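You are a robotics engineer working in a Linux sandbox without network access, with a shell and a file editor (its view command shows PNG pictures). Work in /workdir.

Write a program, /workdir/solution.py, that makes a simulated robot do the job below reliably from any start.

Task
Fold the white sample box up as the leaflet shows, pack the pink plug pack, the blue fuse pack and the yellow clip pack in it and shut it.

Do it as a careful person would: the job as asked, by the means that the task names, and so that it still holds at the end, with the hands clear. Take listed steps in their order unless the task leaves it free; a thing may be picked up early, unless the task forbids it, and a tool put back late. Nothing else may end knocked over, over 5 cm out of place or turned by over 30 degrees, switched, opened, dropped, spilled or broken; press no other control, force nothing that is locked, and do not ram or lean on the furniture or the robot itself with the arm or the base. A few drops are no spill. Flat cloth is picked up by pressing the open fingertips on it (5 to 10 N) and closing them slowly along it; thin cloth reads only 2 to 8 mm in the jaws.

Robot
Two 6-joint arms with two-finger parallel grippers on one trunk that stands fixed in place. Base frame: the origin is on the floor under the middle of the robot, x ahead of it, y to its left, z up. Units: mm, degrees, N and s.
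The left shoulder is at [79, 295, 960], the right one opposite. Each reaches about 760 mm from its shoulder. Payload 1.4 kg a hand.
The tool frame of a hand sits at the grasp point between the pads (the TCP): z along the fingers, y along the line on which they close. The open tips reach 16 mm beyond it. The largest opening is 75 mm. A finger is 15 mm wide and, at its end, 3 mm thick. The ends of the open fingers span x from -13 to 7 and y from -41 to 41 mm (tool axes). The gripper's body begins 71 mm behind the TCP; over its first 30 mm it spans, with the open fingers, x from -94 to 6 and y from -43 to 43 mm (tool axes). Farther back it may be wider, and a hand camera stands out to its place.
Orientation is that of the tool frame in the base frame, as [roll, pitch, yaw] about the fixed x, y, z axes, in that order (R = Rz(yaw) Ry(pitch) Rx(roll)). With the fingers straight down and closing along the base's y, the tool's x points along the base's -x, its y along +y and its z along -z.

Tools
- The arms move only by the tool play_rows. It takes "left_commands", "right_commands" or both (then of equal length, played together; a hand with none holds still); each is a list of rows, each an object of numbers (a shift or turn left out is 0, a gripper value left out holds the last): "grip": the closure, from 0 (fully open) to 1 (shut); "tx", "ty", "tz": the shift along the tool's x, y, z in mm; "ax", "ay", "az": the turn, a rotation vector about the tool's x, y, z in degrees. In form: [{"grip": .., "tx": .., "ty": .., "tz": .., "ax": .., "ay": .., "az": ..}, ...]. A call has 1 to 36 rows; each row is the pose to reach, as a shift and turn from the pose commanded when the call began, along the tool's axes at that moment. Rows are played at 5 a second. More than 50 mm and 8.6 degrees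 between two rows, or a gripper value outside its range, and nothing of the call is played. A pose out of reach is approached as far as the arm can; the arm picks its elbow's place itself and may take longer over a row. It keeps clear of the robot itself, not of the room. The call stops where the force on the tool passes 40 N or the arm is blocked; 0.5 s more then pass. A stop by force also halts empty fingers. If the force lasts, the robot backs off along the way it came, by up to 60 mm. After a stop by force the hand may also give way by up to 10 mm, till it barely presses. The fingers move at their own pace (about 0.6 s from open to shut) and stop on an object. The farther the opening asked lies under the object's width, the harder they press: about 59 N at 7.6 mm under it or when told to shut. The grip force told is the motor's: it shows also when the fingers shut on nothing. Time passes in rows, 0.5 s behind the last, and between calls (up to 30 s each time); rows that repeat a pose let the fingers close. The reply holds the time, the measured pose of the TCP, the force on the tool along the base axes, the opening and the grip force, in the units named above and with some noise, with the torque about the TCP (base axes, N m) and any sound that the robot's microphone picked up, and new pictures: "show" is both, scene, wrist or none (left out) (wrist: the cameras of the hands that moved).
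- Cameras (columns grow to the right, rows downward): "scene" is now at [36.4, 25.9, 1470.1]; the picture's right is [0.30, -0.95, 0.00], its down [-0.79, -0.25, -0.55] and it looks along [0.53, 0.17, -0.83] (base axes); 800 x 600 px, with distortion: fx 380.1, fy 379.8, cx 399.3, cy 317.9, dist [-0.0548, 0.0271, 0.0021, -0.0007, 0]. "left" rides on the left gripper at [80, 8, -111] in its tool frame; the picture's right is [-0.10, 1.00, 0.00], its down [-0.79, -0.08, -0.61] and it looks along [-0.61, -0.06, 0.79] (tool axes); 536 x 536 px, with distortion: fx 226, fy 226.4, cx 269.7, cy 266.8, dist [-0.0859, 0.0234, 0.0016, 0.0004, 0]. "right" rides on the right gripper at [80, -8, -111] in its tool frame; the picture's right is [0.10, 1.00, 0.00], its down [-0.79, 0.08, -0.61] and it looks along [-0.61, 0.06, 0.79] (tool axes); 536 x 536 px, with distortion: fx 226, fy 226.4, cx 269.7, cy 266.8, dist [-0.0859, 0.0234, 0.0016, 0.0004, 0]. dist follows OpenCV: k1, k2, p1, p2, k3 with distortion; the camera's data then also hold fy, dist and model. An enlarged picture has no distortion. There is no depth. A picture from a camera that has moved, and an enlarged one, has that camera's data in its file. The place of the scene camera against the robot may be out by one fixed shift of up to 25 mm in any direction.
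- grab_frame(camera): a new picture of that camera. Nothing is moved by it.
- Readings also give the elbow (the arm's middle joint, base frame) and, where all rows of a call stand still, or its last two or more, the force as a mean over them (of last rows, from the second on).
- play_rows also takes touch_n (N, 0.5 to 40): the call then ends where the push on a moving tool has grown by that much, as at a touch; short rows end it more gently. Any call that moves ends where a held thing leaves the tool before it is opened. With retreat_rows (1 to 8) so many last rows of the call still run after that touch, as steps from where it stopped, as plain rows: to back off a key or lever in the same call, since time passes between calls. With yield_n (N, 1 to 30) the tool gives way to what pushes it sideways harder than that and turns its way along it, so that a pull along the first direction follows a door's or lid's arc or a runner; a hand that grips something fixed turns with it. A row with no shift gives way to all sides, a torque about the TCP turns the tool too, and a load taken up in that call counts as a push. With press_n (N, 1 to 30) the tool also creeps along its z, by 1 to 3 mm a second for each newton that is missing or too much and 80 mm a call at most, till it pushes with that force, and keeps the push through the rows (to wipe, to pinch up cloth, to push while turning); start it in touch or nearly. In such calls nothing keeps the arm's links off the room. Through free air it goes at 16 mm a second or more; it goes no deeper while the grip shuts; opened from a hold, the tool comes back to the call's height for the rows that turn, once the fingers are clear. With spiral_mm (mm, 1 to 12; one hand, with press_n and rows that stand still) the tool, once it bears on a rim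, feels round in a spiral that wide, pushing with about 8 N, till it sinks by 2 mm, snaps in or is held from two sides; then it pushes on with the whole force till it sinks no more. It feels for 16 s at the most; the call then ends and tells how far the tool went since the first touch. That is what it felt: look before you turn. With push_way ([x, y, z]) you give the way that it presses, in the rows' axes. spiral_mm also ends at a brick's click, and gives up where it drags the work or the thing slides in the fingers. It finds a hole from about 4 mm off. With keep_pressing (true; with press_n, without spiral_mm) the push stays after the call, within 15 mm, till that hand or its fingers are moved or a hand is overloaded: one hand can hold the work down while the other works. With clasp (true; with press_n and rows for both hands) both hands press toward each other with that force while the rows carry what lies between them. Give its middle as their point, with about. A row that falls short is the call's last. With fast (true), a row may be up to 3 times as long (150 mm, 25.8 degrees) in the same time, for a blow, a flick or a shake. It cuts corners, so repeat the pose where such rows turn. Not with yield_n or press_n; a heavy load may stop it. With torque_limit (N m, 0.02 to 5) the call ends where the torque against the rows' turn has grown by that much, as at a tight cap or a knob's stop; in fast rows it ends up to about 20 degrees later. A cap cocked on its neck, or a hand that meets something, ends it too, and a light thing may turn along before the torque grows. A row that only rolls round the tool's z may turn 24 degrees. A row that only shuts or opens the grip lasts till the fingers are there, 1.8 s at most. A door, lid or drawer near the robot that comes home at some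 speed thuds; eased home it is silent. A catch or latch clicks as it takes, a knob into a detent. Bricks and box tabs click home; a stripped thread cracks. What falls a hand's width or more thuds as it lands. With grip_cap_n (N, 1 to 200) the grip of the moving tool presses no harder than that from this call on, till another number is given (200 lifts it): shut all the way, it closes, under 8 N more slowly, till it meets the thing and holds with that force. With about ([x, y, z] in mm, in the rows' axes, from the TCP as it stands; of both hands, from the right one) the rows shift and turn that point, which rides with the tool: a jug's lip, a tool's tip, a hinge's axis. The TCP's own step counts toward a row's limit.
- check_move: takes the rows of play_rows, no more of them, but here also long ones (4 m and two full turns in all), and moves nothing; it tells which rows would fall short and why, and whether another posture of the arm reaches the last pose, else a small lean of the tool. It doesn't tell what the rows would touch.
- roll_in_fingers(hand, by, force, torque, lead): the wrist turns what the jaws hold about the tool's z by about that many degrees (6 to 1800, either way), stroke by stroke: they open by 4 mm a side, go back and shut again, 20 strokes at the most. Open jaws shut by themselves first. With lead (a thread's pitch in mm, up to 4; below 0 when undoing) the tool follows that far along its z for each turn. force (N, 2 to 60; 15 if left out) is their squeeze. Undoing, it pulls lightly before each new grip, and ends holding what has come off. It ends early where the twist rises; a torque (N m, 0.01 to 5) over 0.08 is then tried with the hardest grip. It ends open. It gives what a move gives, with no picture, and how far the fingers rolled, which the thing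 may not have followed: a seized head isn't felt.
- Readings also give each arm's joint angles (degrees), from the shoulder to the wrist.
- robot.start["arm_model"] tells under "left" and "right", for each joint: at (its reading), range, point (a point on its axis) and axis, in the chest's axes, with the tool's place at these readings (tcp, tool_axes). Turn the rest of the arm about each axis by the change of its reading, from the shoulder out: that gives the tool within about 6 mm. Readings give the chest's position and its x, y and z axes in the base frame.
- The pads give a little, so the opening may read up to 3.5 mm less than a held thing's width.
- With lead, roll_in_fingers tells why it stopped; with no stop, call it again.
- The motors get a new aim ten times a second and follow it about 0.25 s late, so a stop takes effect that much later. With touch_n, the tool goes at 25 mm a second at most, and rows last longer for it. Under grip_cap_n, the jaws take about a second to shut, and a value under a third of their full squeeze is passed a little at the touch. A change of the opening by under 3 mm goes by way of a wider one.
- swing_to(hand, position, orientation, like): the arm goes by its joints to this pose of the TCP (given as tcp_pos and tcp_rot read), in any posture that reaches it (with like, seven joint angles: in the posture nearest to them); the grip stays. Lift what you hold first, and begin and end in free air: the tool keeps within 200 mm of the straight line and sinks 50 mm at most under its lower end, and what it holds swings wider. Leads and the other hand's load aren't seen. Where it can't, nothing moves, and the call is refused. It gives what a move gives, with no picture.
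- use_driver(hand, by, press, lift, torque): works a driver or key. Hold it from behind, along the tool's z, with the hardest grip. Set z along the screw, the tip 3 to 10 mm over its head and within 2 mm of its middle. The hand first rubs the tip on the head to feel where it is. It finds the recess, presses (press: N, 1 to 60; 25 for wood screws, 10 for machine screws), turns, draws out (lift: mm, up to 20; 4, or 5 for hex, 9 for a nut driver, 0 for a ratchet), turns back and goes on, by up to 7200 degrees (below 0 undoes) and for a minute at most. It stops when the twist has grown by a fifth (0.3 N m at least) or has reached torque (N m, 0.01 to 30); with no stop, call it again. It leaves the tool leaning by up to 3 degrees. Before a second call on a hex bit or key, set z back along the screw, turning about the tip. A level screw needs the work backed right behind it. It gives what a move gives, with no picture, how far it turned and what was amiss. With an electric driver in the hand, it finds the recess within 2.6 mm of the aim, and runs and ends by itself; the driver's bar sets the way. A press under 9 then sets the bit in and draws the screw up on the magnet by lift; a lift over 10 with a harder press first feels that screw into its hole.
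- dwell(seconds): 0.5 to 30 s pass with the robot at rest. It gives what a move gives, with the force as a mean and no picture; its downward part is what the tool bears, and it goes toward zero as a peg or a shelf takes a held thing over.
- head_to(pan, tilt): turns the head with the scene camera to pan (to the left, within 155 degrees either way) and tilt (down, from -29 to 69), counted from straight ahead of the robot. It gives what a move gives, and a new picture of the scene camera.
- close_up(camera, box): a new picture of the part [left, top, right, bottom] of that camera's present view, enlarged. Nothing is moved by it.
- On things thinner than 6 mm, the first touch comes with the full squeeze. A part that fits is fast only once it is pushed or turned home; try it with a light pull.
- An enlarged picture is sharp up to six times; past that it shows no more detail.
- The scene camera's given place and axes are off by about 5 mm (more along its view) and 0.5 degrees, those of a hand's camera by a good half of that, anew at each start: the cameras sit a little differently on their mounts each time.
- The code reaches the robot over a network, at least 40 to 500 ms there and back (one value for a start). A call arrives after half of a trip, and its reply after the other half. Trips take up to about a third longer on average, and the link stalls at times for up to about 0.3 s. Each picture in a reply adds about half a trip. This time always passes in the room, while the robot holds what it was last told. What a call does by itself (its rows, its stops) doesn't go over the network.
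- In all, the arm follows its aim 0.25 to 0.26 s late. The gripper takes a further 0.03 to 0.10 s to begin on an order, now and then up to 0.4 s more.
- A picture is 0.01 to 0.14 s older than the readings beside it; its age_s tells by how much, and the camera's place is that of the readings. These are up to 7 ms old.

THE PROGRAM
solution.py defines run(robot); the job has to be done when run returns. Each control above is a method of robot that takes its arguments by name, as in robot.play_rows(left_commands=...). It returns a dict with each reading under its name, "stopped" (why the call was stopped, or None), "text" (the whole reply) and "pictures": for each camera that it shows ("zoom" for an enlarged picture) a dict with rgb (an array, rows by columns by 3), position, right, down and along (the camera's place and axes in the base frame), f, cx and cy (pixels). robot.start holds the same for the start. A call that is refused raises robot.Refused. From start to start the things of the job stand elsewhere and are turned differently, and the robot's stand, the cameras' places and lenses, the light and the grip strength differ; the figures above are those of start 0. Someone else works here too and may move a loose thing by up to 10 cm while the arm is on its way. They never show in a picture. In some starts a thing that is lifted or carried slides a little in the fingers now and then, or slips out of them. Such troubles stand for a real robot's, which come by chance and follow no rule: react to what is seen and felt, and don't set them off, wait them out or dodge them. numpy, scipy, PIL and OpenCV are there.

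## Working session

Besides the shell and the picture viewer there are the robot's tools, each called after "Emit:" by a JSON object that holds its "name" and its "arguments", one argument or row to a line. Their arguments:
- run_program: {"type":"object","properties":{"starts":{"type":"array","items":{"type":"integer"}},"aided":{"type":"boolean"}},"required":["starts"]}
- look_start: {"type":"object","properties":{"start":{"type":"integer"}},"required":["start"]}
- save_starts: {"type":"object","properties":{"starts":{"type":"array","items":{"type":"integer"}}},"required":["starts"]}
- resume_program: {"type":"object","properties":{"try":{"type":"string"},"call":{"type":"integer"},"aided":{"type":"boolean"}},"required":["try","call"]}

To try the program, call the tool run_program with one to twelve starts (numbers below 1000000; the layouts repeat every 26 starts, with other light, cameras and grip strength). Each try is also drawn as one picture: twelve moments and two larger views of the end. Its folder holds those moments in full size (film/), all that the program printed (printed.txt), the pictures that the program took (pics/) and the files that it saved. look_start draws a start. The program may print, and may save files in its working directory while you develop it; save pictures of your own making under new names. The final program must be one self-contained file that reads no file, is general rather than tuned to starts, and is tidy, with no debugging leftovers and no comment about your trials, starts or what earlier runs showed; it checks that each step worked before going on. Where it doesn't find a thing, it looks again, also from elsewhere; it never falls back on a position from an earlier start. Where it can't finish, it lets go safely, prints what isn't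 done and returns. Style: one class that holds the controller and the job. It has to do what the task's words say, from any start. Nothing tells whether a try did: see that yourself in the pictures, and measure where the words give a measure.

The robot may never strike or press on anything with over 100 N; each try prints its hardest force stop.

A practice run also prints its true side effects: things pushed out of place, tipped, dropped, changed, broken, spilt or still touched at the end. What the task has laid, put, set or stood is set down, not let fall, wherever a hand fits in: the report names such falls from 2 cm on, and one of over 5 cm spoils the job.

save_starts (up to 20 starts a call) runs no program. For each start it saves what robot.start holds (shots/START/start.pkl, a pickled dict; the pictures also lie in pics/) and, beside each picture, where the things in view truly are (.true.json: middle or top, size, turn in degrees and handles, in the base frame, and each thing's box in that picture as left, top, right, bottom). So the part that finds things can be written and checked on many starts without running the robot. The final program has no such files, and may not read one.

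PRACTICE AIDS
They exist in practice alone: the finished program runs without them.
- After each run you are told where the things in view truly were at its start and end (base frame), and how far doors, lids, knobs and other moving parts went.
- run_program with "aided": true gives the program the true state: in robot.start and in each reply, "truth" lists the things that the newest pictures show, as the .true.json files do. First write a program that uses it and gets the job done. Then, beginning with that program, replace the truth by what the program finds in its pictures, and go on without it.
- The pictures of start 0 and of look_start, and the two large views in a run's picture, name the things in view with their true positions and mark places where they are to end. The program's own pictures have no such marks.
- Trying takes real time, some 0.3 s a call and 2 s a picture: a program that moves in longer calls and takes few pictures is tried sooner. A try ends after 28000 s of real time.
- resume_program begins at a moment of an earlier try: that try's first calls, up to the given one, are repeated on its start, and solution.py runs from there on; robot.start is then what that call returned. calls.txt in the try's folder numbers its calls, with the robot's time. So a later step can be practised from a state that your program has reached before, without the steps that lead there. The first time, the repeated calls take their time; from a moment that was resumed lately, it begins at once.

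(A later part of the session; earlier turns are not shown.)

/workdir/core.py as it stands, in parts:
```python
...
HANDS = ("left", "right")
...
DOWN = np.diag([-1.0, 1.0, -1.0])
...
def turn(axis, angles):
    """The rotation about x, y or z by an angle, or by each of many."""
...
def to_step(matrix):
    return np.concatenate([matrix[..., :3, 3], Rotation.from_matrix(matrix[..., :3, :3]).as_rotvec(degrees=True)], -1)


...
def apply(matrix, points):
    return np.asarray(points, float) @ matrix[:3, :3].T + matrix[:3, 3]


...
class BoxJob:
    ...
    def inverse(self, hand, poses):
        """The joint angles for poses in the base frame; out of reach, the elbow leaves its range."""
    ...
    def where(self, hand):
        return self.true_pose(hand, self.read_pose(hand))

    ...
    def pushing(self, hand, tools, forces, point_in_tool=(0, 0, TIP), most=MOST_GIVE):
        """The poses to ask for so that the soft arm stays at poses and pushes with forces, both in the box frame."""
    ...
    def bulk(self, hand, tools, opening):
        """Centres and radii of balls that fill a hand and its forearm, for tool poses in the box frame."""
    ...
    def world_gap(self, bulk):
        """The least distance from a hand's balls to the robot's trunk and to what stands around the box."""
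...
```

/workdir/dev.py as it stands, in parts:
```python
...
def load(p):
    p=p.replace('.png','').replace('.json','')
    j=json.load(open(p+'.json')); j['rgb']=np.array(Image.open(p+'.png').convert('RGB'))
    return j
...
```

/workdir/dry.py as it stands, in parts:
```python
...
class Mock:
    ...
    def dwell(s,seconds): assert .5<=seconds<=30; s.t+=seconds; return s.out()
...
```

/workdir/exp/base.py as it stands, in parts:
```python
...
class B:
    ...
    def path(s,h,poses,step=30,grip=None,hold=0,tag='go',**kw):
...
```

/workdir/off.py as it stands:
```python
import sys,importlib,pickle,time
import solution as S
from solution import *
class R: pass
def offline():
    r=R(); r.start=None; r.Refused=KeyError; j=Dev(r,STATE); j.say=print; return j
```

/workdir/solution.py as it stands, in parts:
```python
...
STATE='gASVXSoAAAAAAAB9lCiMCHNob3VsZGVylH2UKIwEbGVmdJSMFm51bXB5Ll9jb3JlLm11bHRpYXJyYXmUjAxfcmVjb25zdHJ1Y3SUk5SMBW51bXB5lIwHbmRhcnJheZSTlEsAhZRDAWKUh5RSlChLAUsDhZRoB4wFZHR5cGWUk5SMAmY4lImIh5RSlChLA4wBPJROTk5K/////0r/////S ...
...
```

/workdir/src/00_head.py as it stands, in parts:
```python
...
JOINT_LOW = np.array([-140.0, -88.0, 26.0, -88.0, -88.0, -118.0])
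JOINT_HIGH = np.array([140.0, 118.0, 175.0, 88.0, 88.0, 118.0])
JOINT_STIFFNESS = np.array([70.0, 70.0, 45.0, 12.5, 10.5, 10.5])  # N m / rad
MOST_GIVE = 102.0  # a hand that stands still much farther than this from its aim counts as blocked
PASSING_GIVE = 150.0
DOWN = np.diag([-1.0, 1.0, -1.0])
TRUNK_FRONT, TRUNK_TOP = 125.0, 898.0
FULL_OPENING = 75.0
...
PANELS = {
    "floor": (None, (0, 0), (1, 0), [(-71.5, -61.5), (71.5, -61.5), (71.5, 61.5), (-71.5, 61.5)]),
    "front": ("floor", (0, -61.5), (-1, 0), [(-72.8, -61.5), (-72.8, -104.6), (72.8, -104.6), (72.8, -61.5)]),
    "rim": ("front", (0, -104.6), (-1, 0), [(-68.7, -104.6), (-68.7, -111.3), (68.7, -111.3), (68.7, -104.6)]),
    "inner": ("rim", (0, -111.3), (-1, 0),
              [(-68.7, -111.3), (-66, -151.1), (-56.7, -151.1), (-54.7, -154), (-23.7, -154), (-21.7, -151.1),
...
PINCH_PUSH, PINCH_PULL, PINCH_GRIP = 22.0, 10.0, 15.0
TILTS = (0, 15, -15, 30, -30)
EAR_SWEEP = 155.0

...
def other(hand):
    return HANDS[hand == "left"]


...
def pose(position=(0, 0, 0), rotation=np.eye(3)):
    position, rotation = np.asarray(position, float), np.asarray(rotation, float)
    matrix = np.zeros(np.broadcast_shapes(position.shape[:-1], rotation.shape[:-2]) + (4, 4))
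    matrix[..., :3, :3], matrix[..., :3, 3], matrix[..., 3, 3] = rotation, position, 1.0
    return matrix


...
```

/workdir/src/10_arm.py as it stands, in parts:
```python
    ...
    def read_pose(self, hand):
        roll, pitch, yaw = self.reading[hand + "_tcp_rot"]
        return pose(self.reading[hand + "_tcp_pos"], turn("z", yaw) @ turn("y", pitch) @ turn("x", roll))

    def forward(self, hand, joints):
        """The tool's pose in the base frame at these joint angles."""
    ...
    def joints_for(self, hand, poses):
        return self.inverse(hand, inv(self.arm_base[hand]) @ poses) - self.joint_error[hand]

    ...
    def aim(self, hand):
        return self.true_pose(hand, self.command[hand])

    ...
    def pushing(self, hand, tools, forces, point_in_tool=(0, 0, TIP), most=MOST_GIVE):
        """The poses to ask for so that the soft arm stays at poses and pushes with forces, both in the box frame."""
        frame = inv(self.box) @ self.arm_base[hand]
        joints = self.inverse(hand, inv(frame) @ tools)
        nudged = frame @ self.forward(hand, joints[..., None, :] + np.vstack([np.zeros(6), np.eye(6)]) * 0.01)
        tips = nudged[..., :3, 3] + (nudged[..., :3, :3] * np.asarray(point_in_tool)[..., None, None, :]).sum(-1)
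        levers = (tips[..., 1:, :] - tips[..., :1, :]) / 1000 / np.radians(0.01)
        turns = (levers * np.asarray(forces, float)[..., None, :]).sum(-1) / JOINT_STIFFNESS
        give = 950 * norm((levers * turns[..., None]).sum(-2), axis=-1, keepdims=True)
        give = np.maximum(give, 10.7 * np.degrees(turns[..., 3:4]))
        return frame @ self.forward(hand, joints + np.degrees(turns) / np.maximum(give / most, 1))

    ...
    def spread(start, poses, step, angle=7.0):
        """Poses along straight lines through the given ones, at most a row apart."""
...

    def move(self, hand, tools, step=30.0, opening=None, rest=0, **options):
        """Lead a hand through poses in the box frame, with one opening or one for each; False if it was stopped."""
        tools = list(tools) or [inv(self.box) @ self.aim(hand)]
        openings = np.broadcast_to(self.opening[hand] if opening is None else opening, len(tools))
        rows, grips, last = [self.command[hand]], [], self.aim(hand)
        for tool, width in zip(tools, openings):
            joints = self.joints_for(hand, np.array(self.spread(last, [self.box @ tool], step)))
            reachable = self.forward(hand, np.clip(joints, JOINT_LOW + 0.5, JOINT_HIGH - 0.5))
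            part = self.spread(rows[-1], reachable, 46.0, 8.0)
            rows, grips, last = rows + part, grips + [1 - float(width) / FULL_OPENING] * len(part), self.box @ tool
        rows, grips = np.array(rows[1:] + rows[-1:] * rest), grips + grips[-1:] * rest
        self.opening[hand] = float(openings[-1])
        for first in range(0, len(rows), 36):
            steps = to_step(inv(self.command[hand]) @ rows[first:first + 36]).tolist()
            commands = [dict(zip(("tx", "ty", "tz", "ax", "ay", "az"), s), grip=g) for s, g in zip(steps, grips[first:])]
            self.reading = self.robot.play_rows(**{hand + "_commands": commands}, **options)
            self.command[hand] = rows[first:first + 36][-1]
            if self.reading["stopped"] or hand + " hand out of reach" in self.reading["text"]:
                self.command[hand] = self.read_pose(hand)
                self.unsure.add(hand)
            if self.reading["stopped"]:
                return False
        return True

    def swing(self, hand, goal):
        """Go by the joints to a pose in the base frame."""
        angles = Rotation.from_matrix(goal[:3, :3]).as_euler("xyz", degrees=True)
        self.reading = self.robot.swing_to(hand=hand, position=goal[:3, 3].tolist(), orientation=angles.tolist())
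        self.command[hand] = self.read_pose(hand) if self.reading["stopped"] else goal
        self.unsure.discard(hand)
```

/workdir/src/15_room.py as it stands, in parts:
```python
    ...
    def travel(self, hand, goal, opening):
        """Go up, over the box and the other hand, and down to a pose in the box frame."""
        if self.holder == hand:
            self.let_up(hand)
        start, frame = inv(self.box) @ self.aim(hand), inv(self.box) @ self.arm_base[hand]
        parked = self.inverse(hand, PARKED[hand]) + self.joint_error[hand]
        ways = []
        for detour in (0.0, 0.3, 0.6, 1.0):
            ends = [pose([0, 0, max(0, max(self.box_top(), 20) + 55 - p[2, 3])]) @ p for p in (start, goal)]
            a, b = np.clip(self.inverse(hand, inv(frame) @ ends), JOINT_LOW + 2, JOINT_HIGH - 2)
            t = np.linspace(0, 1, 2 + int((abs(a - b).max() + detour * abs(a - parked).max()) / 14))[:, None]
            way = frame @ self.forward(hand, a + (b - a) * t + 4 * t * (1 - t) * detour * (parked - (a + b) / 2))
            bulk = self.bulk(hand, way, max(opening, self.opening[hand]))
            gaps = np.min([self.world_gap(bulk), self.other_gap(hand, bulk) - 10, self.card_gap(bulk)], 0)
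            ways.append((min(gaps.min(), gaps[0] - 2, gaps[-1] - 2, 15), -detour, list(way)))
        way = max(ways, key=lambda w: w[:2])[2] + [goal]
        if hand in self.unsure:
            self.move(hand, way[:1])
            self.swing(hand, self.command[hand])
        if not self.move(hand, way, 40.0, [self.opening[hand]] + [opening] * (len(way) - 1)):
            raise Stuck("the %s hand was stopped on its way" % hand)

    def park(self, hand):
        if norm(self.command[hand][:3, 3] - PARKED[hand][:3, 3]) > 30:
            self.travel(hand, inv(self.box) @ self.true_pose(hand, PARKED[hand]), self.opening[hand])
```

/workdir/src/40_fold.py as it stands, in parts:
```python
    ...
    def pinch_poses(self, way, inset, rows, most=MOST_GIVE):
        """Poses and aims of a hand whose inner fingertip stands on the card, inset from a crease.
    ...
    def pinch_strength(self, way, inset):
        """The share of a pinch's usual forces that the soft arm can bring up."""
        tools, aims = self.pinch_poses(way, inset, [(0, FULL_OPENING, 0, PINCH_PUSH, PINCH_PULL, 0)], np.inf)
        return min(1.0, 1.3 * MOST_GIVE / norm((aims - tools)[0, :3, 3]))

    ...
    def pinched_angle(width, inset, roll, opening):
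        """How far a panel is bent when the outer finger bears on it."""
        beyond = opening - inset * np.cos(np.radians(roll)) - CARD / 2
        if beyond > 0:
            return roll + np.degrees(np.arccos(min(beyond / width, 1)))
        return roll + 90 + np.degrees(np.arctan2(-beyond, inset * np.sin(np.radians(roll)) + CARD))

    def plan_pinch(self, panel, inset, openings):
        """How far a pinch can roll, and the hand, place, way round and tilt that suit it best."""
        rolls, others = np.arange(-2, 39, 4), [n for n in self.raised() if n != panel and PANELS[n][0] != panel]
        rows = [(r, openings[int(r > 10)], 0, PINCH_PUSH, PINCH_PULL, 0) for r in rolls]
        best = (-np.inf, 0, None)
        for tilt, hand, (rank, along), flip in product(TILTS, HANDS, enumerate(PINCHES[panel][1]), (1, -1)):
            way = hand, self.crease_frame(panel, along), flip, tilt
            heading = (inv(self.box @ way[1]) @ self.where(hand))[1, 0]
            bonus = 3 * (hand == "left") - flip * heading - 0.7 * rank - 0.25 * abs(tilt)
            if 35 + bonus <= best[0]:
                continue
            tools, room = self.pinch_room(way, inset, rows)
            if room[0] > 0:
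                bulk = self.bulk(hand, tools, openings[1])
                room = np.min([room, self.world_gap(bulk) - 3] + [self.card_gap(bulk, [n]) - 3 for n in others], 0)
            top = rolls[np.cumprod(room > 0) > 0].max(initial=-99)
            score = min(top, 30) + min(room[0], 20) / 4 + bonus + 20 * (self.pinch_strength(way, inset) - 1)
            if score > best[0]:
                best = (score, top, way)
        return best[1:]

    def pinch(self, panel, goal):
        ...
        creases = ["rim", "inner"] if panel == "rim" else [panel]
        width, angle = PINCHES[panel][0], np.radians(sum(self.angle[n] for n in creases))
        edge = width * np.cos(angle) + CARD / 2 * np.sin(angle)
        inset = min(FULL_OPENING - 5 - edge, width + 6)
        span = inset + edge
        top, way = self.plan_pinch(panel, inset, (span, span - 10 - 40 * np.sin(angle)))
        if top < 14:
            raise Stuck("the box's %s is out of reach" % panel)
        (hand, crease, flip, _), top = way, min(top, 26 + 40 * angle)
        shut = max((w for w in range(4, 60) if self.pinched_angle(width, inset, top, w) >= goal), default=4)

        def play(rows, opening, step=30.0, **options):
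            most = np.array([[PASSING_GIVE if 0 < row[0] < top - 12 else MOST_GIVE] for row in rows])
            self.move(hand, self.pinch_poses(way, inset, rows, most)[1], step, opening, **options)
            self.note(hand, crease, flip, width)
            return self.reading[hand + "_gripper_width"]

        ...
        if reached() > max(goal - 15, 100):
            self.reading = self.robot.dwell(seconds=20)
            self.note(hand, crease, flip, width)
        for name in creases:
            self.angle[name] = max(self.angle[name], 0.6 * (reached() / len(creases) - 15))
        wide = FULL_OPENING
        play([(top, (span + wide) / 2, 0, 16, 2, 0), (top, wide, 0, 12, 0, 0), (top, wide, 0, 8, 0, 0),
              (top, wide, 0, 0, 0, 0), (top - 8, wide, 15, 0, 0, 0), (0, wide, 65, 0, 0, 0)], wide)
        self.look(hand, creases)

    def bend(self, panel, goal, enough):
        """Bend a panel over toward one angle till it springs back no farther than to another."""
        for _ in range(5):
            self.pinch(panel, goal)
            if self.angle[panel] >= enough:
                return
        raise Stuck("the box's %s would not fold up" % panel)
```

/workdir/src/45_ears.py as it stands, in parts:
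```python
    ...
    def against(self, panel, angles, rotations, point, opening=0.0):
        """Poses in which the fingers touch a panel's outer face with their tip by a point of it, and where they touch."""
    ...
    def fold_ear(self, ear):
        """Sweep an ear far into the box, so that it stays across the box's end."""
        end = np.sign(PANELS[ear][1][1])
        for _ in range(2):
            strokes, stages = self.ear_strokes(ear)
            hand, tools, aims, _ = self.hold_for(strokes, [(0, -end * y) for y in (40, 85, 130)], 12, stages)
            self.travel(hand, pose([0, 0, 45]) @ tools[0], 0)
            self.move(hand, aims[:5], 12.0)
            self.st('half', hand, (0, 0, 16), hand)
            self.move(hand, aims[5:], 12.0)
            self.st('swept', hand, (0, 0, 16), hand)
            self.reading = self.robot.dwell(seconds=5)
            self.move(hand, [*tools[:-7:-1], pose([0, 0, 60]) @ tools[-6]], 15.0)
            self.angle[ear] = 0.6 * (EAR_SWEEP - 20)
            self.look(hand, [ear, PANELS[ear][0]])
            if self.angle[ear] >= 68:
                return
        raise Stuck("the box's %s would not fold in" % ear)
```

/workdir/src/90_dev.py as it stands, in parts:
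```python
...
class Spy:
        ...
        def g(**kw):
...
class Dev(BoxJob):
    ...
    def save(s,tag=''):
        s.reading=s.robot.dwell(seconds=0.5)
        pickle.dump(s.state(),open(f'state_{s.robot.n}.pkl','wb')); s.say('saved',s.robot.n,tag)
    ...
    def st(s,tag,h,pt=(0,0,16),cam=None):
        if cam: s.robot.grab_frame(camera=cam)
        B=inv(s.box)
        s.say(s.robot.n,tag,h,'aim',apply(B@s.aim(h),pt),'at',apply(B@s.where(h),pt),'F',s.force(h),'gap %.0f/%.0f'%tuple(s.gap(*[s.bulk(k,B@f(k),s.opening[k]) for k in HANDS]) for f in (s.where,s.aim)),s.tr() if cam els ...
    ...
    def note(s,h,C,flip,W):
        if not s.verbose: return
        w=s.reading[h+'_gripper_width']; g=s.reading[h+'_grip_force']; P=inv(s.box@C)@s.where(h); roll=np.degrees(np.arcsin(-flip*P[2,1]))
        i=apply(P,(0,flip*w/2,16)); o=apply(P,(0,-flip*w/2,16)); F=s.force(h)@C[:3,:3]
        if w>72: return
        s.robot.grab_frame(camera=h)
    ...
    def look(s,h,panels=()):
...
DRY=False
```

```bash
cd /workdir && python3 - <<'E'
p='src/10_arm.py'; s=open(p).read()
s=s.replace("        give = np.maximum(give, 10.7 * np.degrees(turns[..., 3:4]))\n","")
a=s.index("    def move(self"); b=s.index("        for first in range(0, len(rows), 36)")
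s=s[:a]+'''    def rows_for(self, hand, tools, step, openings):
        """The motor poses and the grips of the rows that lead through poses in the box frame."""
        rows, grips, last = [self.command[hand]], [], self.aim(hand)
        for tool, width in zip(tools, np.broadcast_to(openings, len(tools))):
            joints = self.joints_for(hand, np.array(self.spread(last, [self.box @ tool], step)))
            reachable = self.forward(hand, np.clip(joints, JOINT_LOW + 0.5, JOINT_HIGH - 0.5))
            part = self.spread(rows[-1], reachable, 46.0, 8.0)
            rows, grips, last = rows + part, grips + [1 - float(width) / FULL_OPENING] * len(part), self.box @ tool
        return rows[1:], grips

    def move(self, hand, tools, step=30.0, opening=None, rest=0, **options):
        """Lead a hand through poses in the box frame, with one opening or one for each; False if it was stopped."""
        rows, grips = self.rows_for(hand, list(tools) or [inv(self.box) @ self.aim(hand)], step,
                                    self.opening[hand] if opening is None else opening)
        rows, grips = np.array(rows + rows[-1:] * rest), grips + grips[-1:] * rest
        self.opening[hand] = (1 - grips[-1]) * FULL_OPENING
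'''+s[b:]
s=s.replace("range(0, len(rows), 36)","range(0, len(rows), MOST_ROWS)").replace("first + 36]","first + MOST_ROWS]")
open(p,'w').write(s)
p='src/00_head.py'; s=open(p).read()
s=s.replace("PASSING_GIVE = 150.0","PASSING_GIVE = 135.0\nMOST_ROWS = 36")
s=s.replace("# a hand that stands still much farther than this from its aim counts as blocked","# a call that ends with the hand much farther than this from its aim counts as blocked")
open(p,'w').write(s)
p='src/15_room.py'; s=open(p).read()
a=s.index("        if hand in self.unsure:"); b=s.index("        if not self.move(hand, way, 40.0")
s=s[:a]+s[b:]
s=s.replace('''        start, frame = inv(self.box) @ self.aim(hand), inv''','''        if hand in self.unsure or norm((self.command[hand] - self.read_pose(hand))[:3, 3]) > 9:
            self.swing(hand, pose([0, 0, 10]) @ self.read_pose(hand))
        start, frame = inv(self.box) @ self.aim(hand), inv''')
open(p,'w').write(s)
p='src/40_fold.py'; s=open(p).read()
s=s.replace("rolls, others = np.arange(-2, 39, 4)","rolls, others = np.arange(-2, 31, 4)")
a=s.index("        (hand, crease, flip, _), top = way"); b=s.index("        self.look(hand, creases)")
s=s[:a]+'''        hand, wide = way[0], FULL_OPENING
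        shut = max((w for w in range(4, 60) if self.pinched_angle(width, inset, top, w) >= goal), default=4)
        tools, aims = self.pinch_poses(way, inset - np.array([5, 4, 0]), [
            (-2.3, wide, 12 + width * np.sin(angle), 0, 0, 0), (-2.3, wide, -6, 0, 0, 0), (-2.3, wide, 0, 0.8 * PINCH_PUSH, 2, 0.35)])
        self.park(other(hand))
        self.travel(hand, tools[0], wide)
        self.move(hand, aims[1:], 12.0)
        rolls = np.linspace(3, top, 2 + int(top / 8))
        spans = np.maximum(span - rolls * (0.3 + 0.8 * np.sin(angle)), shut)
        closing = [(-2.3, span, 0, PINCH_PUSH, PINCH_PULL * t, 0.45 - 0.3 * t) for t in (0.4, 0.6, 0.8, 1)]
        closing += [(r, w, 0, PINCH_PUSH, PINCH_PULL, -0.1) for r, w in zip(rolls, spans)]
        opening = [(top, (shut + wide) / 2, 0, 16, 2, 0), (top, wide, 0, 14, 0, 0), (top, wide, 0, 12, 0, 0),
                   (top, wide, 0, 8, 0, 0), (top, wide, 0, 0, 0, 0)]
        closing = self.pinch_poses(way, inset, closing, np.array([[MOST_GIVE]] * 3 + [[PASSING_GIVE]] * (len(rolls) + 1)))[1]
        held, *opening = self.pinch_poses(way, inset, [(top, (spans[-1] + 2 * shut) / 3, 0, PINCH_PUSH, 6, 0)] + opening)[1]
        spare = MOST_ROWS - len(self.rows_for(hand, [*closing, held, *opening], 40.0, 0)[0])
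        closing = [*closing, *[held] * (spare + 1)]
        self.move(hand, closing + opening, 40.0, [shut] * len(closing) + [wide] * len(opening),
                  grip_cap_n=PINCH_GRIP * self.pinch_strength(way, inset))
        self.move(hand, self.pinch_poses(way, inset, [(top - 8, wide, 15, 0, 0, 0), (0, wide, 65, 0, 0, 0)])[0], opening=wide)
'''+s[b:]
s=s.replace("1.3 * MOST_GIVE / norm","PASSING_GIVE / norm").replace("for _ in range(5):\n            self.pinch","for _ in range(7):\n            self.pinch")
open(p,'w').write(s)
E
./b e25 039 81
```

```text
dry ok 6s
```

Emit:
{"name": "resume_program", "arguments": {
  "try": "runs/039_start7",
  "call": 81,
  "aided": true
}}

```text
start 7: the program ran to its end; ended at 421 s after 95 calls; force stops 0; side effects: sample box is still touched; picture: runs/047_start7/film.png
truly, at the start (base frame, mm): white sample box middle [458.0, 43.0, 751.0], turned -5.0 degrees; pink plug pack middle [357.0, -225.0, 759.0], turned -95.0 degrees; white sample box inside top [458.0, 44.0, 753.0], turned -5.0 degrees; blue fuse pack middle [452.0, -289.0, 759.0], turned 8.0 degrees; yellow clip pack middle [484.0, -187.0, 759.0], turned -68.0 degrees; blue trial plug middle [405.0, -365.0, 794.0], turned -90.0 degrees; white sample box left side middle [365.0, 50.0, 751.0], turned to -0.0 degrees (shut 90.0, open 0.0); white sample box left front ear middle [358.0, -35.0, 751.0], turned to -0.0 degrees (shut 90.0, open 0.0); red trial plug middle [405.0, -430.0, 794.0], turned -90.0 degrees; white sample box left back ear middle [372.0, 133.0, 751.0], turned to 0.0 degrees (shut 90.0, open 0.0); white sample box inner wall middle [447.0, -90.0, 751.0], turned to 0.0 degrees (shut 90.0, open 0.0); white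 twin adaptor middle [507.0, -400.0, 786.0], turned -90.0 degrees; white sample box front wall middle [451.0, -40.0, 751.0], turned to -0.0 degrees (shut 90.0, open 0.0); white sample box wall top middle [449.0, -65.0, 751.0], turned to -0.0 degrees (shut 90.0, open 0.0); white sample box back wall middle [465.0, 126.0, 751.0], turned to -0.0 degrees (shut 90.0, open 0.0); white sample box left lid wing middle [389.0, 213.0, 751.0], turned to 0.0 degrees (shut 90.0, open 0.0)
truly, at the end (base frame, mm): white sample box middle [394.0, 54.0, 751.0], turned -5.0 degrees; pink plug pack middle [357.0, -225.0, 759.0], turned -95.0 degrees; white sample box inside top [394.0, 55.0, 753.0], turned -5.0 degrees; blue fuse pack middle [452.0, -289.0, 759.0], turned 8.0 degrees; yellow clip pack middle [484.0, -187.0, 759.0], turned -68.0 degrees; white sample box back wall middle [401.0, 137.0, 751.0], turned to 0.1 degrees (shut 90.0, open 0.0); white sample box right back ear middle [459.0, 105.0, 782.0], turned to 92.8 degrees (shut 90.0, open 0.0); white sample box left back ear middle [341.0, 116.0, 781.0], turned to 92.8 degrees (shut 90.0, open 0.0); white sample box left front ear middle [305.0, -24.0, 771.0], turned to -1.4 degrees (shut 90.0, open 0.0); white sample box right side middle [476.0, 46.0, 770.0], turned to 60.4 degrees (shut 90.0, open 0.0); white sample box left side middle [314.0, 61.0, 771.0], turned to 65.5 degrees (shut 90.0, open 0.0); white sample box right front ear middle [447.0, -7.0, 784.0], turned to 95.8 degrees (shut 90.0, open 0.0); white sample box front wall middle [386.0, -29.0, 752.0], turned to 0.3 degrees (shut 90.0, open 0.0); white sample box wall top middle [384.0, -54.0, 752.0], turned to -0.0 degrees (shut 90.0, open 0.0);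 white sample box inner wall middle [382.0, -79.0, 752.0], turned to -0.0 degrees (shut 90.0, open 0.0); white sample box lid middle [408.0, 214.0, 752.0], turned to -0.1 degrees (shut 90.0, open 0.0)
truly, parts that move: white sample box left side turns from 90 (shut) to 0 (open) degrees: -0 at the start, -0 to 84.9 on the way, 65.5 at the end; white sample box left front ear turns from 90 (shut) to 0 (open) degrees: -0 at the start, -1.4 to -0 on the way, -1.4 at the end; white sample box left back ear turns from 90 (shut) to 0 (open) degrees: 0 at the start, -0.8 to 158.2 on the way, 92.8 at the end; white sample box inner wall turns from 90 (shut) to 0 (open) degrees: 0 at the start, 0 to 0 on the way, -0 at the end; white sample box front wall turns from 90 (shut) to 0 (open) degrees: -0 at the start, -0 to 0.5 on the way, 0.3 at the end; white sample box wall top turns from 90 (shut) to 0 (open) degrees: -0 at the start, -0 to -0 on the way, -0 at the end; white sample box back wall turns from 90 (shut) to 0 (open) degrees: -0 at the start, -0 to 1.5 on the way, 0.1 at the end; white sample box left lid wing turns from 90 (shut) to 0 (open) degrees: 0 at the start, 0 to 0 on the way, 0 at the end
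STUCK the box's near front ear would not fold in
```

```bash
cd /workdir && W=170 ./lg | sed 's/| box.*//'
```

```text
/workdir/runs/047_start7
# 87 LOOK [-24.9   3.2  -1.4] FS=7 NS=81
# 92 LOOK [-24.7   3.2  -1.3] FS=6 NS=81
# 97 LOOK [-43.8   4.1  -1.5] FS=26 NS=81
# 102 LOOK [-64.2   5.9  -0.5] FS=43 NS=80
# 107 LOOK [-64.4   5.8  -0.4] FS=66 NS=80
# 112 LOOK [-65.    5.9  -0.5] FS=72 NS=80
# saved 113 
# 119 half left aim [44.9 77.1 20. ] at [51.4 82.3 14.7] F [ 3.9 -0.3 -1.1] gap 44/62 FBE=52.9 FS=73.6 NS=80.4 
# 121 swept left aim [69.1 27.1 23.3] at [65.1 31.  23.8] F [-2.8 -0.   0. ] gap 49/68 FBE=158.0 FS=59.9 NS=80.4 
# 124 LOOK [-64.9   5.8  -0.5] FS=61 FBE=93 NS=80
# far back ear right 53 [[[-0.1, -0.9, 0.4], [-0.2, -0.4, -0.9]], [[0.7, -0.7, 0.1], [0.2, 0.1, -1.0]]]
# saved 125 
# 132 half left aim [-37.9  75.3  22.7] at [-51.1  81.1  17.3] F [-3.5  1.6  0.6] gap 62/61 NBE=61.8 NS=84.9 FS=60.9 
# 134 swept left aim [-67.5  30.8  16.1] at [-60.9  31.5  18.7] F [ 0.1 -0.7  1.1] gap 44/52 NBE=158.0 NS=69.1 FS=60.9 FBE=92.8 
# 137 LOOK [-65.    5.8  -0.5] FS=61 FBE=93 NS=69 NBE=93
# near back ear right 61 [[[-0.2, -1.0, -0.1], [0.3, 0.0, -1.0]], [[-0.5, -0.9, -0.0], [-0.1, 0.1, -1.0]]]
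# saved 138 
# 145 half right aim [ 50.8 -77.5  26. ] at [ 54.7 -83.5  20.5] F [-0.5 -1.3 -0.6] gap 97/111 FFE=49.0 FBE=92.8 NBE=92.8 FS=70.6 NS=69.0 
# 147 swept right aim [ 71.9 -27.9  22.3] at [ 70.8 -31.9  25.8] F [-5.3 -2.5  1.3] gap 57/75 FFE=162.6 FS=60.7 FBE=92.8 NBE=92.8 NS=69.0 
# 150 LOOK [-65.2   5.6  -0.4] FS=60 FFE=96 FBE=93 NS=69 NBE=93
# far front ear left 50 [[[-0.3, -1.0, 0.1], [0.0, -0.2, -1.0]], [[-0.1, 0.9, 0.4], [-0.4, 0.3, -0.8]]]
# saved 151 
156 play_rows 374.9 [([1.4, -1.0, 14.5], 0.0), ([0.7, 0.0, 0.3], 0.0)] ["right hand out of reach, approached as far as the arm can: row 31 (row 31: the arm would meet the
157 play_rows 375.8 [([1.4, -1.0, 13.7], 0.0), ([0.9, -0.6, -0.6], 0.0)] ["right hand out of reach, approached as far as the arm can: row 1 (row 1: the arm would meet the
# 158 half right aim [-93.5 -88.   63.3] at [-93.5 -88.   63.3] F [ 0.9 -0.5 -0.6] gap 123/116 NBE=92.8 FBE=92.8 NS=69.0 FS=60.4 FFE=95.8 
# 160 swept right aim [-51.7 -35.8  27.5] at [-50.2 -36.9  26.3] F [-0.2 -2.6  1.4] gap 67/58 NS=68.2 NBE=92.8 FBE=92.8 FS=60.4 FFE=95.8 
# 163 LOOK [-65.2   5.7  -0.4] FS=60 FFE=96 FBE=93 NS=66 NFE=-1 NBE=93
169 play_rows 408.6 [([0.6, -2.0, 14.7], 0.0), ([-0.3, -0.1, 1.0], 0.0)] ["right hand out of reach, approached as far as the arm can: row 27 (row 27: the arm would meet t
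170 play_rows 409.4 [([2.4, -1.1, 15.3], 0.0), ([0.1, 0.3, -0.2], 0.0)] ["right hand out of reach, approached as far as the arm can: row 1 (row 1: the arm would meet the 
# 171 half right aim [-93.  -87.6  63.6] at [-93.  -87.6  63.6] F [ 0.1  0.3 -0.2] gap 106/102 FBE=92.8 NBE=92.8 FS=60.4 NS=65.5 FFE=95.8 
# 173 swept right aim [-54.7 -35.4  28.2] at [-54.6 -38.1  27.9] F [ 0.3 -1.9  0.6] gap 45/41 NS=65.5 FBE=92.8 NBE=92.8 FS=60.4 FFE=95.8 
# 176 LOOK [-65.4   5.9  -0.5] FS=60 FFE=96 FBE=93 NS=66 NFE=-1 NBE=93
```

```bash
cd /workdir && grep "out of reach" runs/047_start7/log.txt | cut -c130-420 | head -2; cat > /tmp/t.py <<'E'
import sys; sys.path.insert(0,'/workdir')
from off import *
j=offline(); j.__dict__.update(pickle.load(open('runs/047_start7/state_151.pkl','rb')))
for n,cmd,r in pickle.load(open(f'runs/047_start7/calls.pkl','rb')):
    j.reading=r; h='right'
    if n in (156,):
        T=inv(j.box)@j.where(h); c,rad=j.bulk(h,T,0); b=apply(j.table@j.box,c); print(T[:3].round(2).tolist(), j.world_gap((c,rad)),r['right_joint angles'],r['right_elbow'])
        for k in np.argsort(b[:,0]-rad)[:6]: print(k-len(rad),b[k],rad[k])
E
python3 /tmp/t.py
```

```text
n: row 31 (row 31: the arm would meet the robot's body; short by 11.0 mm and 0.0 degrees)"] 
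can: row 1 (row 1: the arm would meet the robot's body; short by 11.0 mm and 0.0 degrees)"] 
[[0.88, -0.3, 0.38, -99.53], [-0.37, -0.92, 0.14, -90.23], [0.3, -0.27, -0.91, 77.85]] 39.47766998172784 [66.9, 14.7, 0.0, 131.5, 14.0, 104.3, -88.2] [94.0, -219.9, 1214.9]
-1 [ 139.6 -151.5 1134.5] 40.0
-2 [ 153.7 -117.1 1100.4] 40.0
-3 [ 167.9  -82.6 1066.4] 40.0
-4 [ 182.1  -48.1 1032.4] 42.0
-13 [190.2 -30.7 960.7] 36.0
-25 [181.5 -31.1 869.4] 17.0
```

```bash
cd /workdir && cat > exp/e28.py <<'E'
import re
def run(robot):
    j=Dev(robot,STATE); rng=np.random.default_rng(0); out=[]
    for i in range(150):
        h=HANDS[i%2]; s=1 if h=='left' else -1
        R=turn('z',rng.uniform(90,270))@turn('y',rng.uniform(0,55)); R=R@turn('z',-np.degrees(np.arctan2(R[1,1],R[0,1]))+90+rng.uniform(-150,150))@DOWN
        y=s*rng.uniform(-120,200); z=rng.uniform(770,900)
        P=np.array([pose([x,y,z],R) for x in np.arange(430,150,-8.)])
        q=j.inverse(h,P)
        if (np.minimum(q-JOINT_LOW,JOINT_HIGH-q).min(1)<0)[:20].any(): continue
        rows=[dict(zip(("tx","ty","tz","ax","ay","az"),a)) for a in to_step(inv(j.command[h])@P).tolist()]
        if DRY: continue
        t=robot.check_move(**{h+'_commands':rows})['text']; out.append((h,P,t))
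    pickle.dump(out,open('probe.pkl','wb'))
E
./b e28 005 37
```

```text
dry ok 0s
```

Emit:
{"name": "resume_program", "arguments": {
  "try": "runs/005_start7",
  "call": 37,
  "aided": true
}}

```text
start 7: the program ran to its end; ended at 74 s after 87 calls; force stops 0; side effects: none; picture: runs/048_start7/film.png
truly, at the start (base frame, mm): white sample box middle [458.0, 43.0, 751.0], turned -5.0 degrees; pink plug pack middle [357.0, -225.0, 759.0], turned -95.0 degrees; white sample box inside top [458.0, 44.0, 753.0], turned -5.0 degrees; blue fuse pack middle [452.0, -289.0, 759.0], turned 8.0 degrees; yellow clip pack middle [484.0, -187.0, 759.0], turned -68.0 degrees; blue trial plug middle [405.0, -365.0, 794.0], turned -90.0 degrees; white sample box left side middle [365.0, 50.0, 751.0], turned to -0.0 degrees (shut 90.0, open 0.0); white sample box left front ear middle [358.0, -35.0, 751.0], turned to -0.0 degrees (shut 90.0, open 0.0); red trial plug middle [405.0, -430.0, 794.0], turned -90.0 degrees; white sample box left back ear middle [372.0, 133.0, 751.0], turned to 0.0 degrees (shut 90.0, open 0.0); white sample box inner wall middle [447.0, -90.0, 751.0], turned to 0.0 degrees (shut 90.0, open 0.0); white twin adaptor middle [507.0, -400.0, 786.0], turned -90.0 degrees; white sample box front wall middle [451.0, -40.0, 751.0], turned to -0.0 degrees (shut 90.0, open 0.0); white sample box wall top middle [449.0, -65.0, 751.0], turned to -0.0 degrees (shut 90.0, open 0.0); white sample box back wall middle [465.0, 126.0, 751.0], turned to -0.0 degrees (shut 90.0, open 0.0); white sample box left lid wing middle [389.0, 213.0, 751.0], turned to 0.0 degrees (shut 90.0, open 0.0)
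truly, at the end (base frame, mm): white sample box middle [458.0, 43.0, 751.0], turned -5.0 degrees; pink plug pack middle [357.0, -225.0, 759.0], turned -95.0 degrees; white sample box inside top [458.0, 44.0, 753.0], turned -5.0 degrees; blue fuse pack middle [452.0, -289.0, 759.0], turned 8.0 degrees; yellow clip pack middle [484.0, -187.0, 759.0], turned -68.0 degrees; white sample box left lid wing middle [389.0, 213.0, 751.0], turned to 0.0 degrees (shut 90.0, open 0.0); white sample box lid flap middle [478.0, 276.0, 751.0], turned to 0.0 degrees (shut 90.0, open 0.0); white sample box lid middle [472.0, 203.0, 751.0], turned to -0.0 degrees (shut 90.0, open 0.0); white sample box inner wall middle [447.0, -90.0, 751.0], turned to 0.0 degrees (shut 90.0, open 0.0); white sample box wall top middle [449.0, -65.0, 751.0], turned to -0.0 degrees (shut 90.0, open 0.0); white sample box left back ear middle [372.0, 133.0, 751.0], turned to 0.0 degrees (shut 90.0, open 0.0); white sample box left front ear middle [358.0, -35.0, 751.0], turned to -0.0 degrees (shut 90.0, open 0.0); blue trial plug middle [405.0, -365.0, 794.0], turned -90.0 degrees; white sample box back wall middle [465.0, 126.0, 751.0], turned to -0.0 degrees (shut 90.0, open 0.0); white sample box front wall middle [451.0, -40.0, 751.0], turned to -0.0 degrees (shut 90.0, open 0.0); white sample box right lid wing middle [554.0, 199.0, 751.0], turned to 0.0 degrees (shut 90.0, open 0.0)
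truly, parts that move: white sample box left side turns from 90 (shut) to 0 (open) degrees: -0 at the start, -0 to -0 on the way, -0 at the end; white sample box left front ear turns from 90 (shut) to 0 (open) degrees: -0 at the start, -0 to -0 on the way, -0 at the end; white sample box left back ear turns from 90 (shut) to 0 (open) degrees: 0 at the start, 0 to 0 on the way, 0 at the end; white sample box inner wall turns from 90 (shut) to 0 (open) degrees: 0 at the start, 0 to 0 on the way, 0 at the end; white sample box front wall turns from 90 (shut) to 0 (open) degrees: -0 at the start, -0 to -0 on the way, -0 at the end; white sample box wall top turns from 90 (shut) to 0 (open) degrees: -0 at the start, -0 to -0 on the way, -0 at the end; white sample box back wall turns from 90 (shut) to 0 (open) degrees: -0 at the start, -0 to -0 on the way, -0 at the end; white sample box left lid wing turns from 90 (shut) to 0 (open) degrees: 0 at the start, 0 to 0 on the way, 0 at the end
```

```bash
cd /workdir && python3 - <<'E'
import pickle
o=pickle.load(open('runs/048_start7/probe.pkl','rb')); print(len(o))
for h,P,t in o[:3]: print(t[:500])
E
```

```text
87
every row is in reach
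left hand would fall short: row 34, 35 (row 34: the arm would meet the robot's body; short by 7.0 mm and 0.0 degrees; no clear posture reaches the last pose from here)
right hand would fall short: row 19, 20, 21, 22, 23, 24, 25, 26, 27, 28, 29, 30, 31, 32, 33, 34, 35 (row 19: the arm would meet the robot's body; short by 7.0 mm and 0.0 degrees; no clear posture reaches the last pose from here)
```

```bash
cd /workdir && cat > /tmp/t.py <<'E'
import sys,re; sys.path.insert(0,'/workdir')
from off import *
j=offline(); o=pickle.load(open('runs/048_start7/probe.pkl','rb')); j.box=pose(); j.arm_base={h:pose() for h in HANDS}
D=[]
for h,P,t in o:
    m=re.search(r"\(row (\d+): the arm would meet the robot's body; short by ([\d.]+)",t)
    if m and float(m[2])<9:
        T=pose([float(m[2]),0,0])@P[int(m[1])-1]; D.append(j.bulk(h,T,0))
    elif 'every' not in t: print(t[-130:-60],end='|')
print(len(D))
def gaps(p):
    out=[]
    for c,r in D:
        a=np.hypot(np.maximum(c[:,0]-p[0],0),np.maximum(np.maximum(c[:,2]-p[1],p[2]-c[:,2]),0))-r
        out.append((a.min()-p[3],a.argmin()-len(r),*c[a.argmin()]))
    return np.array(out)
f=least_squares(lambda p:gaps(p)[:,0],[125,895,800,30],loss='soft_l1',f_scale=4); print(f.x); g=gaps(f.x); print(np.sort(g[:,0]).round())
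print(g[np.argsort(g[:,0])][[0,1,2,-5,-4,-3,-2,-1]].round().tolist())
E
python3 /tmp/t.py
```

```text
5 (row 23: the arm would meet the robot's body; short by 9.0 mm and 0.|5 (row 32: the arm would meet the robot's body; short by 9.0 mm and 0.| (row 33: the arm would meet the robot's body; short by 11.0 mm and 0.| 26: joint 6 at its end (1 is at the shoulder); short by 9.0 mm and 0.| (row 34: the arm would meet the robot's body; short by 11.0 mm and 0.| (row 27: the arm would meet the robot's body; short by 10.0 mm and 0.| 32: joint 6 at its end (1 is at the shoulder); short by 7.0 mm and 0.| no clear posture reaches the last pose from here; it does with the to|; no clear posture reaches the last pose from here; it does with the t|5 (row 34: the arm would meet the robot's body; short by 9.0 mm and 0.|5 (row 24: the arm would meet the robot's body; short by 9.0 mm and 0.| (row 32: the arm would meet the robot's body; short by 11.0 mm and 0.|5 (row 33: the arm would meet the robot's body; short by 9.0 mm and 0.| no clear posture reaches the last pose from here; it does with the to| 30: joint 6 at its end (1 is at the shoulder); short by 9.0 mm and 0.| (row 34: the arm would meet the robot's body; short by 10.0 mm and 0.|5 (row 34: the arm would meet the robot's body; short by 9.0 mm and 0.| 35 (row 1: the arm would meet the other arm; short by 87.0 mm and 16.|, 35 (row 1: the arm would meet the other arm; short by 13.0 mm and 1.|35 (row 1: the arm would meet the other arm; short by 109.0 mm and 24.|5 (row 27: the arm would meet the robot's body; short by 9.0 mm and 0.| (row 33: the arm would meet the robot's body; short by 11.0 mm and 0.|5 (row 35: the arm would meet the robot's body; short by 9.0 mm and 0.| 25: joint 6 at its end (1 is at the shoulder); short by 6.0 mm and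 0.| 26: joint 6 at its end (1 is at the shoulder); short by 6.0 mm and 0.| 31: joint 6 at its end (1 is at the shoulder); short by 6.0 mm and 0.|49
[164.7 860.6 799.9  -2.1]
[-8. -8. -7. -6. -6. -6. -6. -5. -5. -4. -4. -3. -2. -1. -1. -1. -1. -0. -0. -0.  0.  0.  0.  0.  0.  0.  1.  1.  1.  1.  1.  1.  1.  1.  1.  1.  2.  2.  2.  2.  3.  3.  3.  4.  4.  5.  5.  9. 13.]
[[-8.0, -12.0, 174.0, -134.0, 865.0], [-8.0, -16.0, 172.0, -63.0, 861.0], [-7.0, -12.0, 171.0, -71.0, 870.0], [4.0, -29.0, 178.0, 30.0, 866.0], [5.0, -29.0, 178.0, -3.0, 867.0], [5.0, -29.0, 180.0, 8.0, 860.0], [9.0, -42.0, 183.0, -219.0, 865.0], [13.0, -90.0, 171.0, -165.0, 873.0]]
```

```bash
cd /workdir && python3 - <<'E'
p='src/00_head.py'; s=open(p).read()
s=s.replace("TRUNK_FRONT, TRUNK_TOP = 125.0, 898.0","TRUNK_FRONT, TRUNK_TOP = 168.0, 875.0").replace("PASSING_GIVE = 135.0","PASSING_GIVE = 160.0").replace("EAR_SWEEP = 155.0","EAR_SWEEP = 142.0")
open(p,'w').write(s)
p='src/40_fold.py'; s=open(p).read()
a=s.index("        closing = [(-2.3, span"); b=s.index("        self.move(hand, self.pinch_poses(way, inset, [(top - 8")
s=s[:a]+'''        pull = np.interp(np.degrees(angle), (15, 30), (PINCH_PULL, 0.6 * PINCH_PULL))
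        rows = [(-2.3, span, 0, PINCH_PUSH, pull * t, 0.45 - 0.3 * t) for t in (0.4, 0.6, 0.7, 0.8, 0.9, 1)]
        rows += [(r, w, 0, PINCH_PUSH, np.interp(r, (10, 25), (pull, 4)), -0.1) for r, w in zip(rolls, spans)]
        most = np.r_[[MOST_GIVE] * 5, np.interp([0, *rolls], (10, 25), (PASSING_GIVE, 125))]
        closing = list(self.pinch_poses(way, inset, rows, most[:, None])[1])
        held, *opening = self.pinch_poses(way, inset, [
            (top, w, 0, down, inward, 0) for w, down, inward in (((spans[-1] + 2 * shut) / 3, PINCH_PUSH, 3), (
                (shut + wide) / 2, 16, 0), (wide, 14, 0), (wide, 12, 0), (wide, 8, 0), (wide, 0, 0))])[1]
        grip = PINCH_GRIP * self.pinch_strength(way, inset)
        if np.degrees(angle) > 50:
            light = self.pinch_poses(way, inset, [(top, shut, 0, 14, 3, 0)], 70)[1][0]
            self.move(hand, closing + [held] * 8 + [light], 40.0, shut, grip_cap_n=grip)
            self.note(hand, way[1], way[2], width)
            self.reading = self.robot.dwell(seconds=30)
            self.note(hand, way[1], way[2], width)
            self.move(hand, opening, 40.0, wide)
        else:
            closing += [held] * (MOST_ROWS - len(self.rows_for(hand, closing + [held] + opening, 40.0, 0)[0]) + 1)
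            self.move(hand, closing + opening, 40.0, [shut] * len(closing) + [wide] * len(opening), grip_cap_n=grip)
'''+s[b:]
s=s.replace("min(1.0, PASSING_GIVE / norm","min(1.0, 0.85 * PASSING_GIVE / norm")
s=s.replace("if self.angle[panel] >= enough:","if self.angle[panel] + (panel == \"rim\") * self.angle[\"inner\"] >= enough:")
open(p,'w').write(s)
p='src/45_ears.py'; s=open(p).read()
s=s.replace('''            self.move(hand, aims[:5], 12.0)
            self.st('half', hand, (0, 0, 16), hand)
            self.move(hand, aims[5:], 12.0)
''','''            self.move(hand, aims, 12.0)
''')
s=s.replace('''            if self.angle[ear] >= 68:
                return
''','''            if self.angle[ear] >= 68:
                if end < 0:
                    self.right_side(hand, PANELS[ear][0], tools[0])
                return
''')
s+='''    def right_side(self, hand, side, outside):
        """Push a side upright again after its ears have been folded."""
        point = (np.sign(PANELS[side][1][0]) * 100, -40)
        stages = [{side: a} for a in (self.angle[side] - 18, self.angle[side], 93)]
        tools = np.array([self.against(side, s, outside[:3, :3], point)[0] for s in stages])
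        pushed = self.pushing(hand, tools[2], [-np.sign(point[0]) * 2.5, 0, 0])
        self.travel(hand, pose([0, 0, 45]) @ tools[0], 0)
        self.move(hand, [*tools, pushed, pushed, pushed, *tools[1::-1], pose([0, 0, 60]) @ tools[0]], 12.0)
        self.look(hand, [side])

'''
open(p,'w').write(s)
E
cat > exp/e25.py <<'E'
def run(robot):
    j=Dev(robot,STATE)
    j.bend('far side',143,76)
    j.save()
    for e in ('far back ear','near back ear','far front ear','near front ear'):
        j.fold_ear(e)
    j.save()
    j.bend('rim',100,28); j.save()
E
./b e25 039 81
```

```text
dry ok 11s
```

Emit:
{"name": "resume_program", "arguments": {
  "try": "runs/039_start7",
  "call": 81,
  "aided": true
}}

```text
start 7: the program ran to its end; ended at 348 s after 61 calls; force stops 2, the hardest at 40 N; side effects: sample box is still touched; picture: runs/049_start7/film.png
truly, at the start (base frame, mm): white sample box middle [458.0, 43.0, 751.0], turned -5.0 degrees; pink plug pack middle [357.0, -225.0, 759.0], turned -95.0 degrees; white sample box inside top [458.0, 44.0, 753.0], turned -5.0 degrees; blue fuse pack middle [452.0, -289.0, 759.0], turned 8.0 degrees; yellow clip pack middle [484.0, -187.0, 759.0], turned -68.0 degrees; blue trial plug middle [405.0, -365.0, 794.0], turned -90.0 degrees; white sample box left side middle [365.0, 50.0, 751.0], turned to -0.0 degrees (shut 90.0, open 0.0); white sample box left front ear middle [358.0, -35.0, 751.0], turned to -0.0 degrees (shut 90.0, open 0.0); red trial plug middle [405.0, -430.0, 794.0], turned -90.0 degrees; white sample box left back ear middle [372.0, 133.0, 751.0], turned to 0.0 degrees (shut 90.0, open 0.0); white sample box inner wall middle [447.0, -90.0, 751.0], turned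 to 0.0 degrees (shut 90.0, open 0.0); white twin adaptor middle [507.0, -400.0, 786.0], turned -90.0 degrees; white sample box front wall middle [451.0, -40.0, 751.0], turned to -0.0 degrees (shut 90.0, open 0.0); white sample box wall top middle [449.0, -65.0, 751.0], turned to -0.0 degrees (shut 90.0, open 0.0); white sample box back wall middle [465.0, 126.0, 751.0], turned to -0.0 degrees (shut 90.0, open 0.0); white sample box left lid wing middle [389.0, 213.0, 751.0], turned to 0.0 degrees (shut 90.0, open 0.0)
truly, at the end (base frame, mm): white sample box middle [410.0, 51.0, 751.0], turned -8.0 degrees; pink plug pack middle [357.0, -225.0, 759.0], turned -95.0 degrees; white sample box inside top [410.0, 53.0, 753.0], turned -8.0 degrees; blue fuse pack middle [452.0, -289.0, 759.0], turned 8.0 degrees; yellow clip pack middle [484.0, -187.0, 759.0], turned -68.0 degrees; white sample box right front ear middle [481.0, -16.0, 785.0], turned to 93.6 degrees (shut 90.0, open 0.0); white sample box back wall middle [422.0, 133.0, 752.0], turned to 0.1 degrees (shut 90.0, open 0.0); white sample box left back ear middle [365.0, 116.0, 778.0], turned to 89.5 degrees (shut 90.0, open 0.0); white sample box right side middle [500.0, 38.0, 761.0], turned to 25.7 degrees (shut 90.0, open 0.0); white sample box right back ear middle [498.0, 100.0, 783.0], turned to 83.6 degrees (shut 90.0, open 0.0); white sample box left side middle [334.0, 61.0, 772.0], turned to 75.3 degrees (shut 90.0, open 0.0); white sample box front wall middle [399.0, -32.0, 752.0], turned to 0.3 degrees (shut 90.0, open 0.0); white sample box lid middle [432.0, 211.0, 752.0], turned to -0.1 degrees (shut 90.0, open 0.0); white sample box wall top middle [396.0, -56.0, 752.0], turned to -0.0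 degrees (shut 90.0, open 0.0); white sample box left front ear middle [322.0, -23.0, 772.0], turned to -0.7 degrees (shut 90.0, open 0.0); white sample box inner wall middle [392.0, -81.0, 752.0], turned to -0.0 degrees (shut 90.0, open 0.0)
truly, parts that move: white sample box left side turns from 90 (shut) to 0 (open) degrees: -0 at the start, -0 to 81.2 on the way, 75.3 at the end; white sample box left front ear turns from 90 (shut) to 0 (open) degrees: -0 at the start, -0.8 to -0 on the way, -0.7 at the end; white sample box left back ear turns from 90 (shut) to 0 (open) degrees: 0 at the start, -0.8 to 153.6 on the way, 89.5 at the end; white sample box inner wall turns from 90 (shut) to 0 (open) degrees: 0 at the start, 0 to 0 on the way, -0 at the end; white sample box front wall turns from 90 (shut) to 0 (open) degrees: -0 at the start, -0 to 0.3 on the way, 0.3 at the end; white sample box wall top turns from 90 (shut) to 0 (open) degrees: -0 at the start, -0 to -0 on the way, -0 at the end; white sample box back wall turns from 90 (shut) to 0 (open) degrees: -0 at the start, -0 to 0.2 on the way, 0.1 at the end; white sample box left lid wing turns from 90 (shut) to 0 (open) degrees: 0 at the start, 0 to 0 on the way, 0 at the end
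STUCK the right hand was stopped on its way
```

```bash
cd /workdir; W=170 ./lg | sed 's/| box.*//'
```

```text
/workdir/runs/049_start7
84 play_rows 160.6 [([-5.8, 2.4, -0.4], 74.9), ([0.0, -0.2, -0.8], 0.0)] ['stopped in row 3 (left hand): the force on the tool passed its limit at 40 N (the readings are 
# 87 LOOK [-25.6   3.4  -1.2] FS=15 NS=81
# 93 LOOK [-45.2   4.2  -0.7] FS=29 NS=81
# 98 LOOK [-44.5   4.1  -0.7] FS=65 NS=81
# 102 l 1 w 32 g 0 roll 31 tilt 0 in [-48.1   2.4] out [-20.4  19.1] F [1. 1. 8.] est 141 FS=132.5 NS=80.7 
# 104 l 1 w 32 g 0 roll 31 tilt 0 in [-48.    2.6] out [-20.4  19.3] F [1. 1. 8.] est 141 FS=132.5 NS=80.6 
# 107 LOOK [-43.8   3.7  -0.7] FS=78 NS=81
# saved 108 
# 114 swept left aim [60.8 29.7 25.4] at [56.3 34.1 25.5] F [-2.6  0.9 -0.6] gap 39/43 FBE=143.1 FS=68.0 NS=80.6 
# 117 LOOK [-43.8   4.   -0.6] FS=69 FBE=84 NS=81
# 124 swept left aim [-59.3  34.   18.6] at [-57.6  38.8  20.2] F [0.9 0.9 0.9] gap 46/48 NBE=153.6 NS=75.9 FS=69.3 FBE=83.7 
# 127 LOOK [-43.9   3.9  -0.6] FS=69 FBE=84 NS=75 NBE=90
# 134 swept right aim [ 62.7 -30.7  27.1] at [ 67.1 -33.4  27. ] F [-3.1 -1.3  1.3] gap 47/67 FFE=159.4 FS=66.9 NBE=89.6 FBE=83.7 NS=75.3 
# 137 LOOK [-44.    3.7  -0.7] FS=67 FFE=94 FBE=84 NS=75 NBE=90
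139 play_rows 344.4 [([0.0, 0.5, -0.1], 0.0), ([-12.6, -4.7, 4.5], 0.0)] ['stopped in row 2 (right hand): the force on the tool passed its limit at 40 N (the readings are
# 140 LOOK [-48.8   4.3  -3.1] FS=26 FFE=94 FBE=84 NS=75 NBE=90
142 play_rows 348.2 [([0.1, 0.7, 0.5], 0.0), ([4.1, 1.5, -0.7], 0.0)] ['stopped in row 1 (right hand): the arm was blocked (hand on something outside); the commanded pose
```

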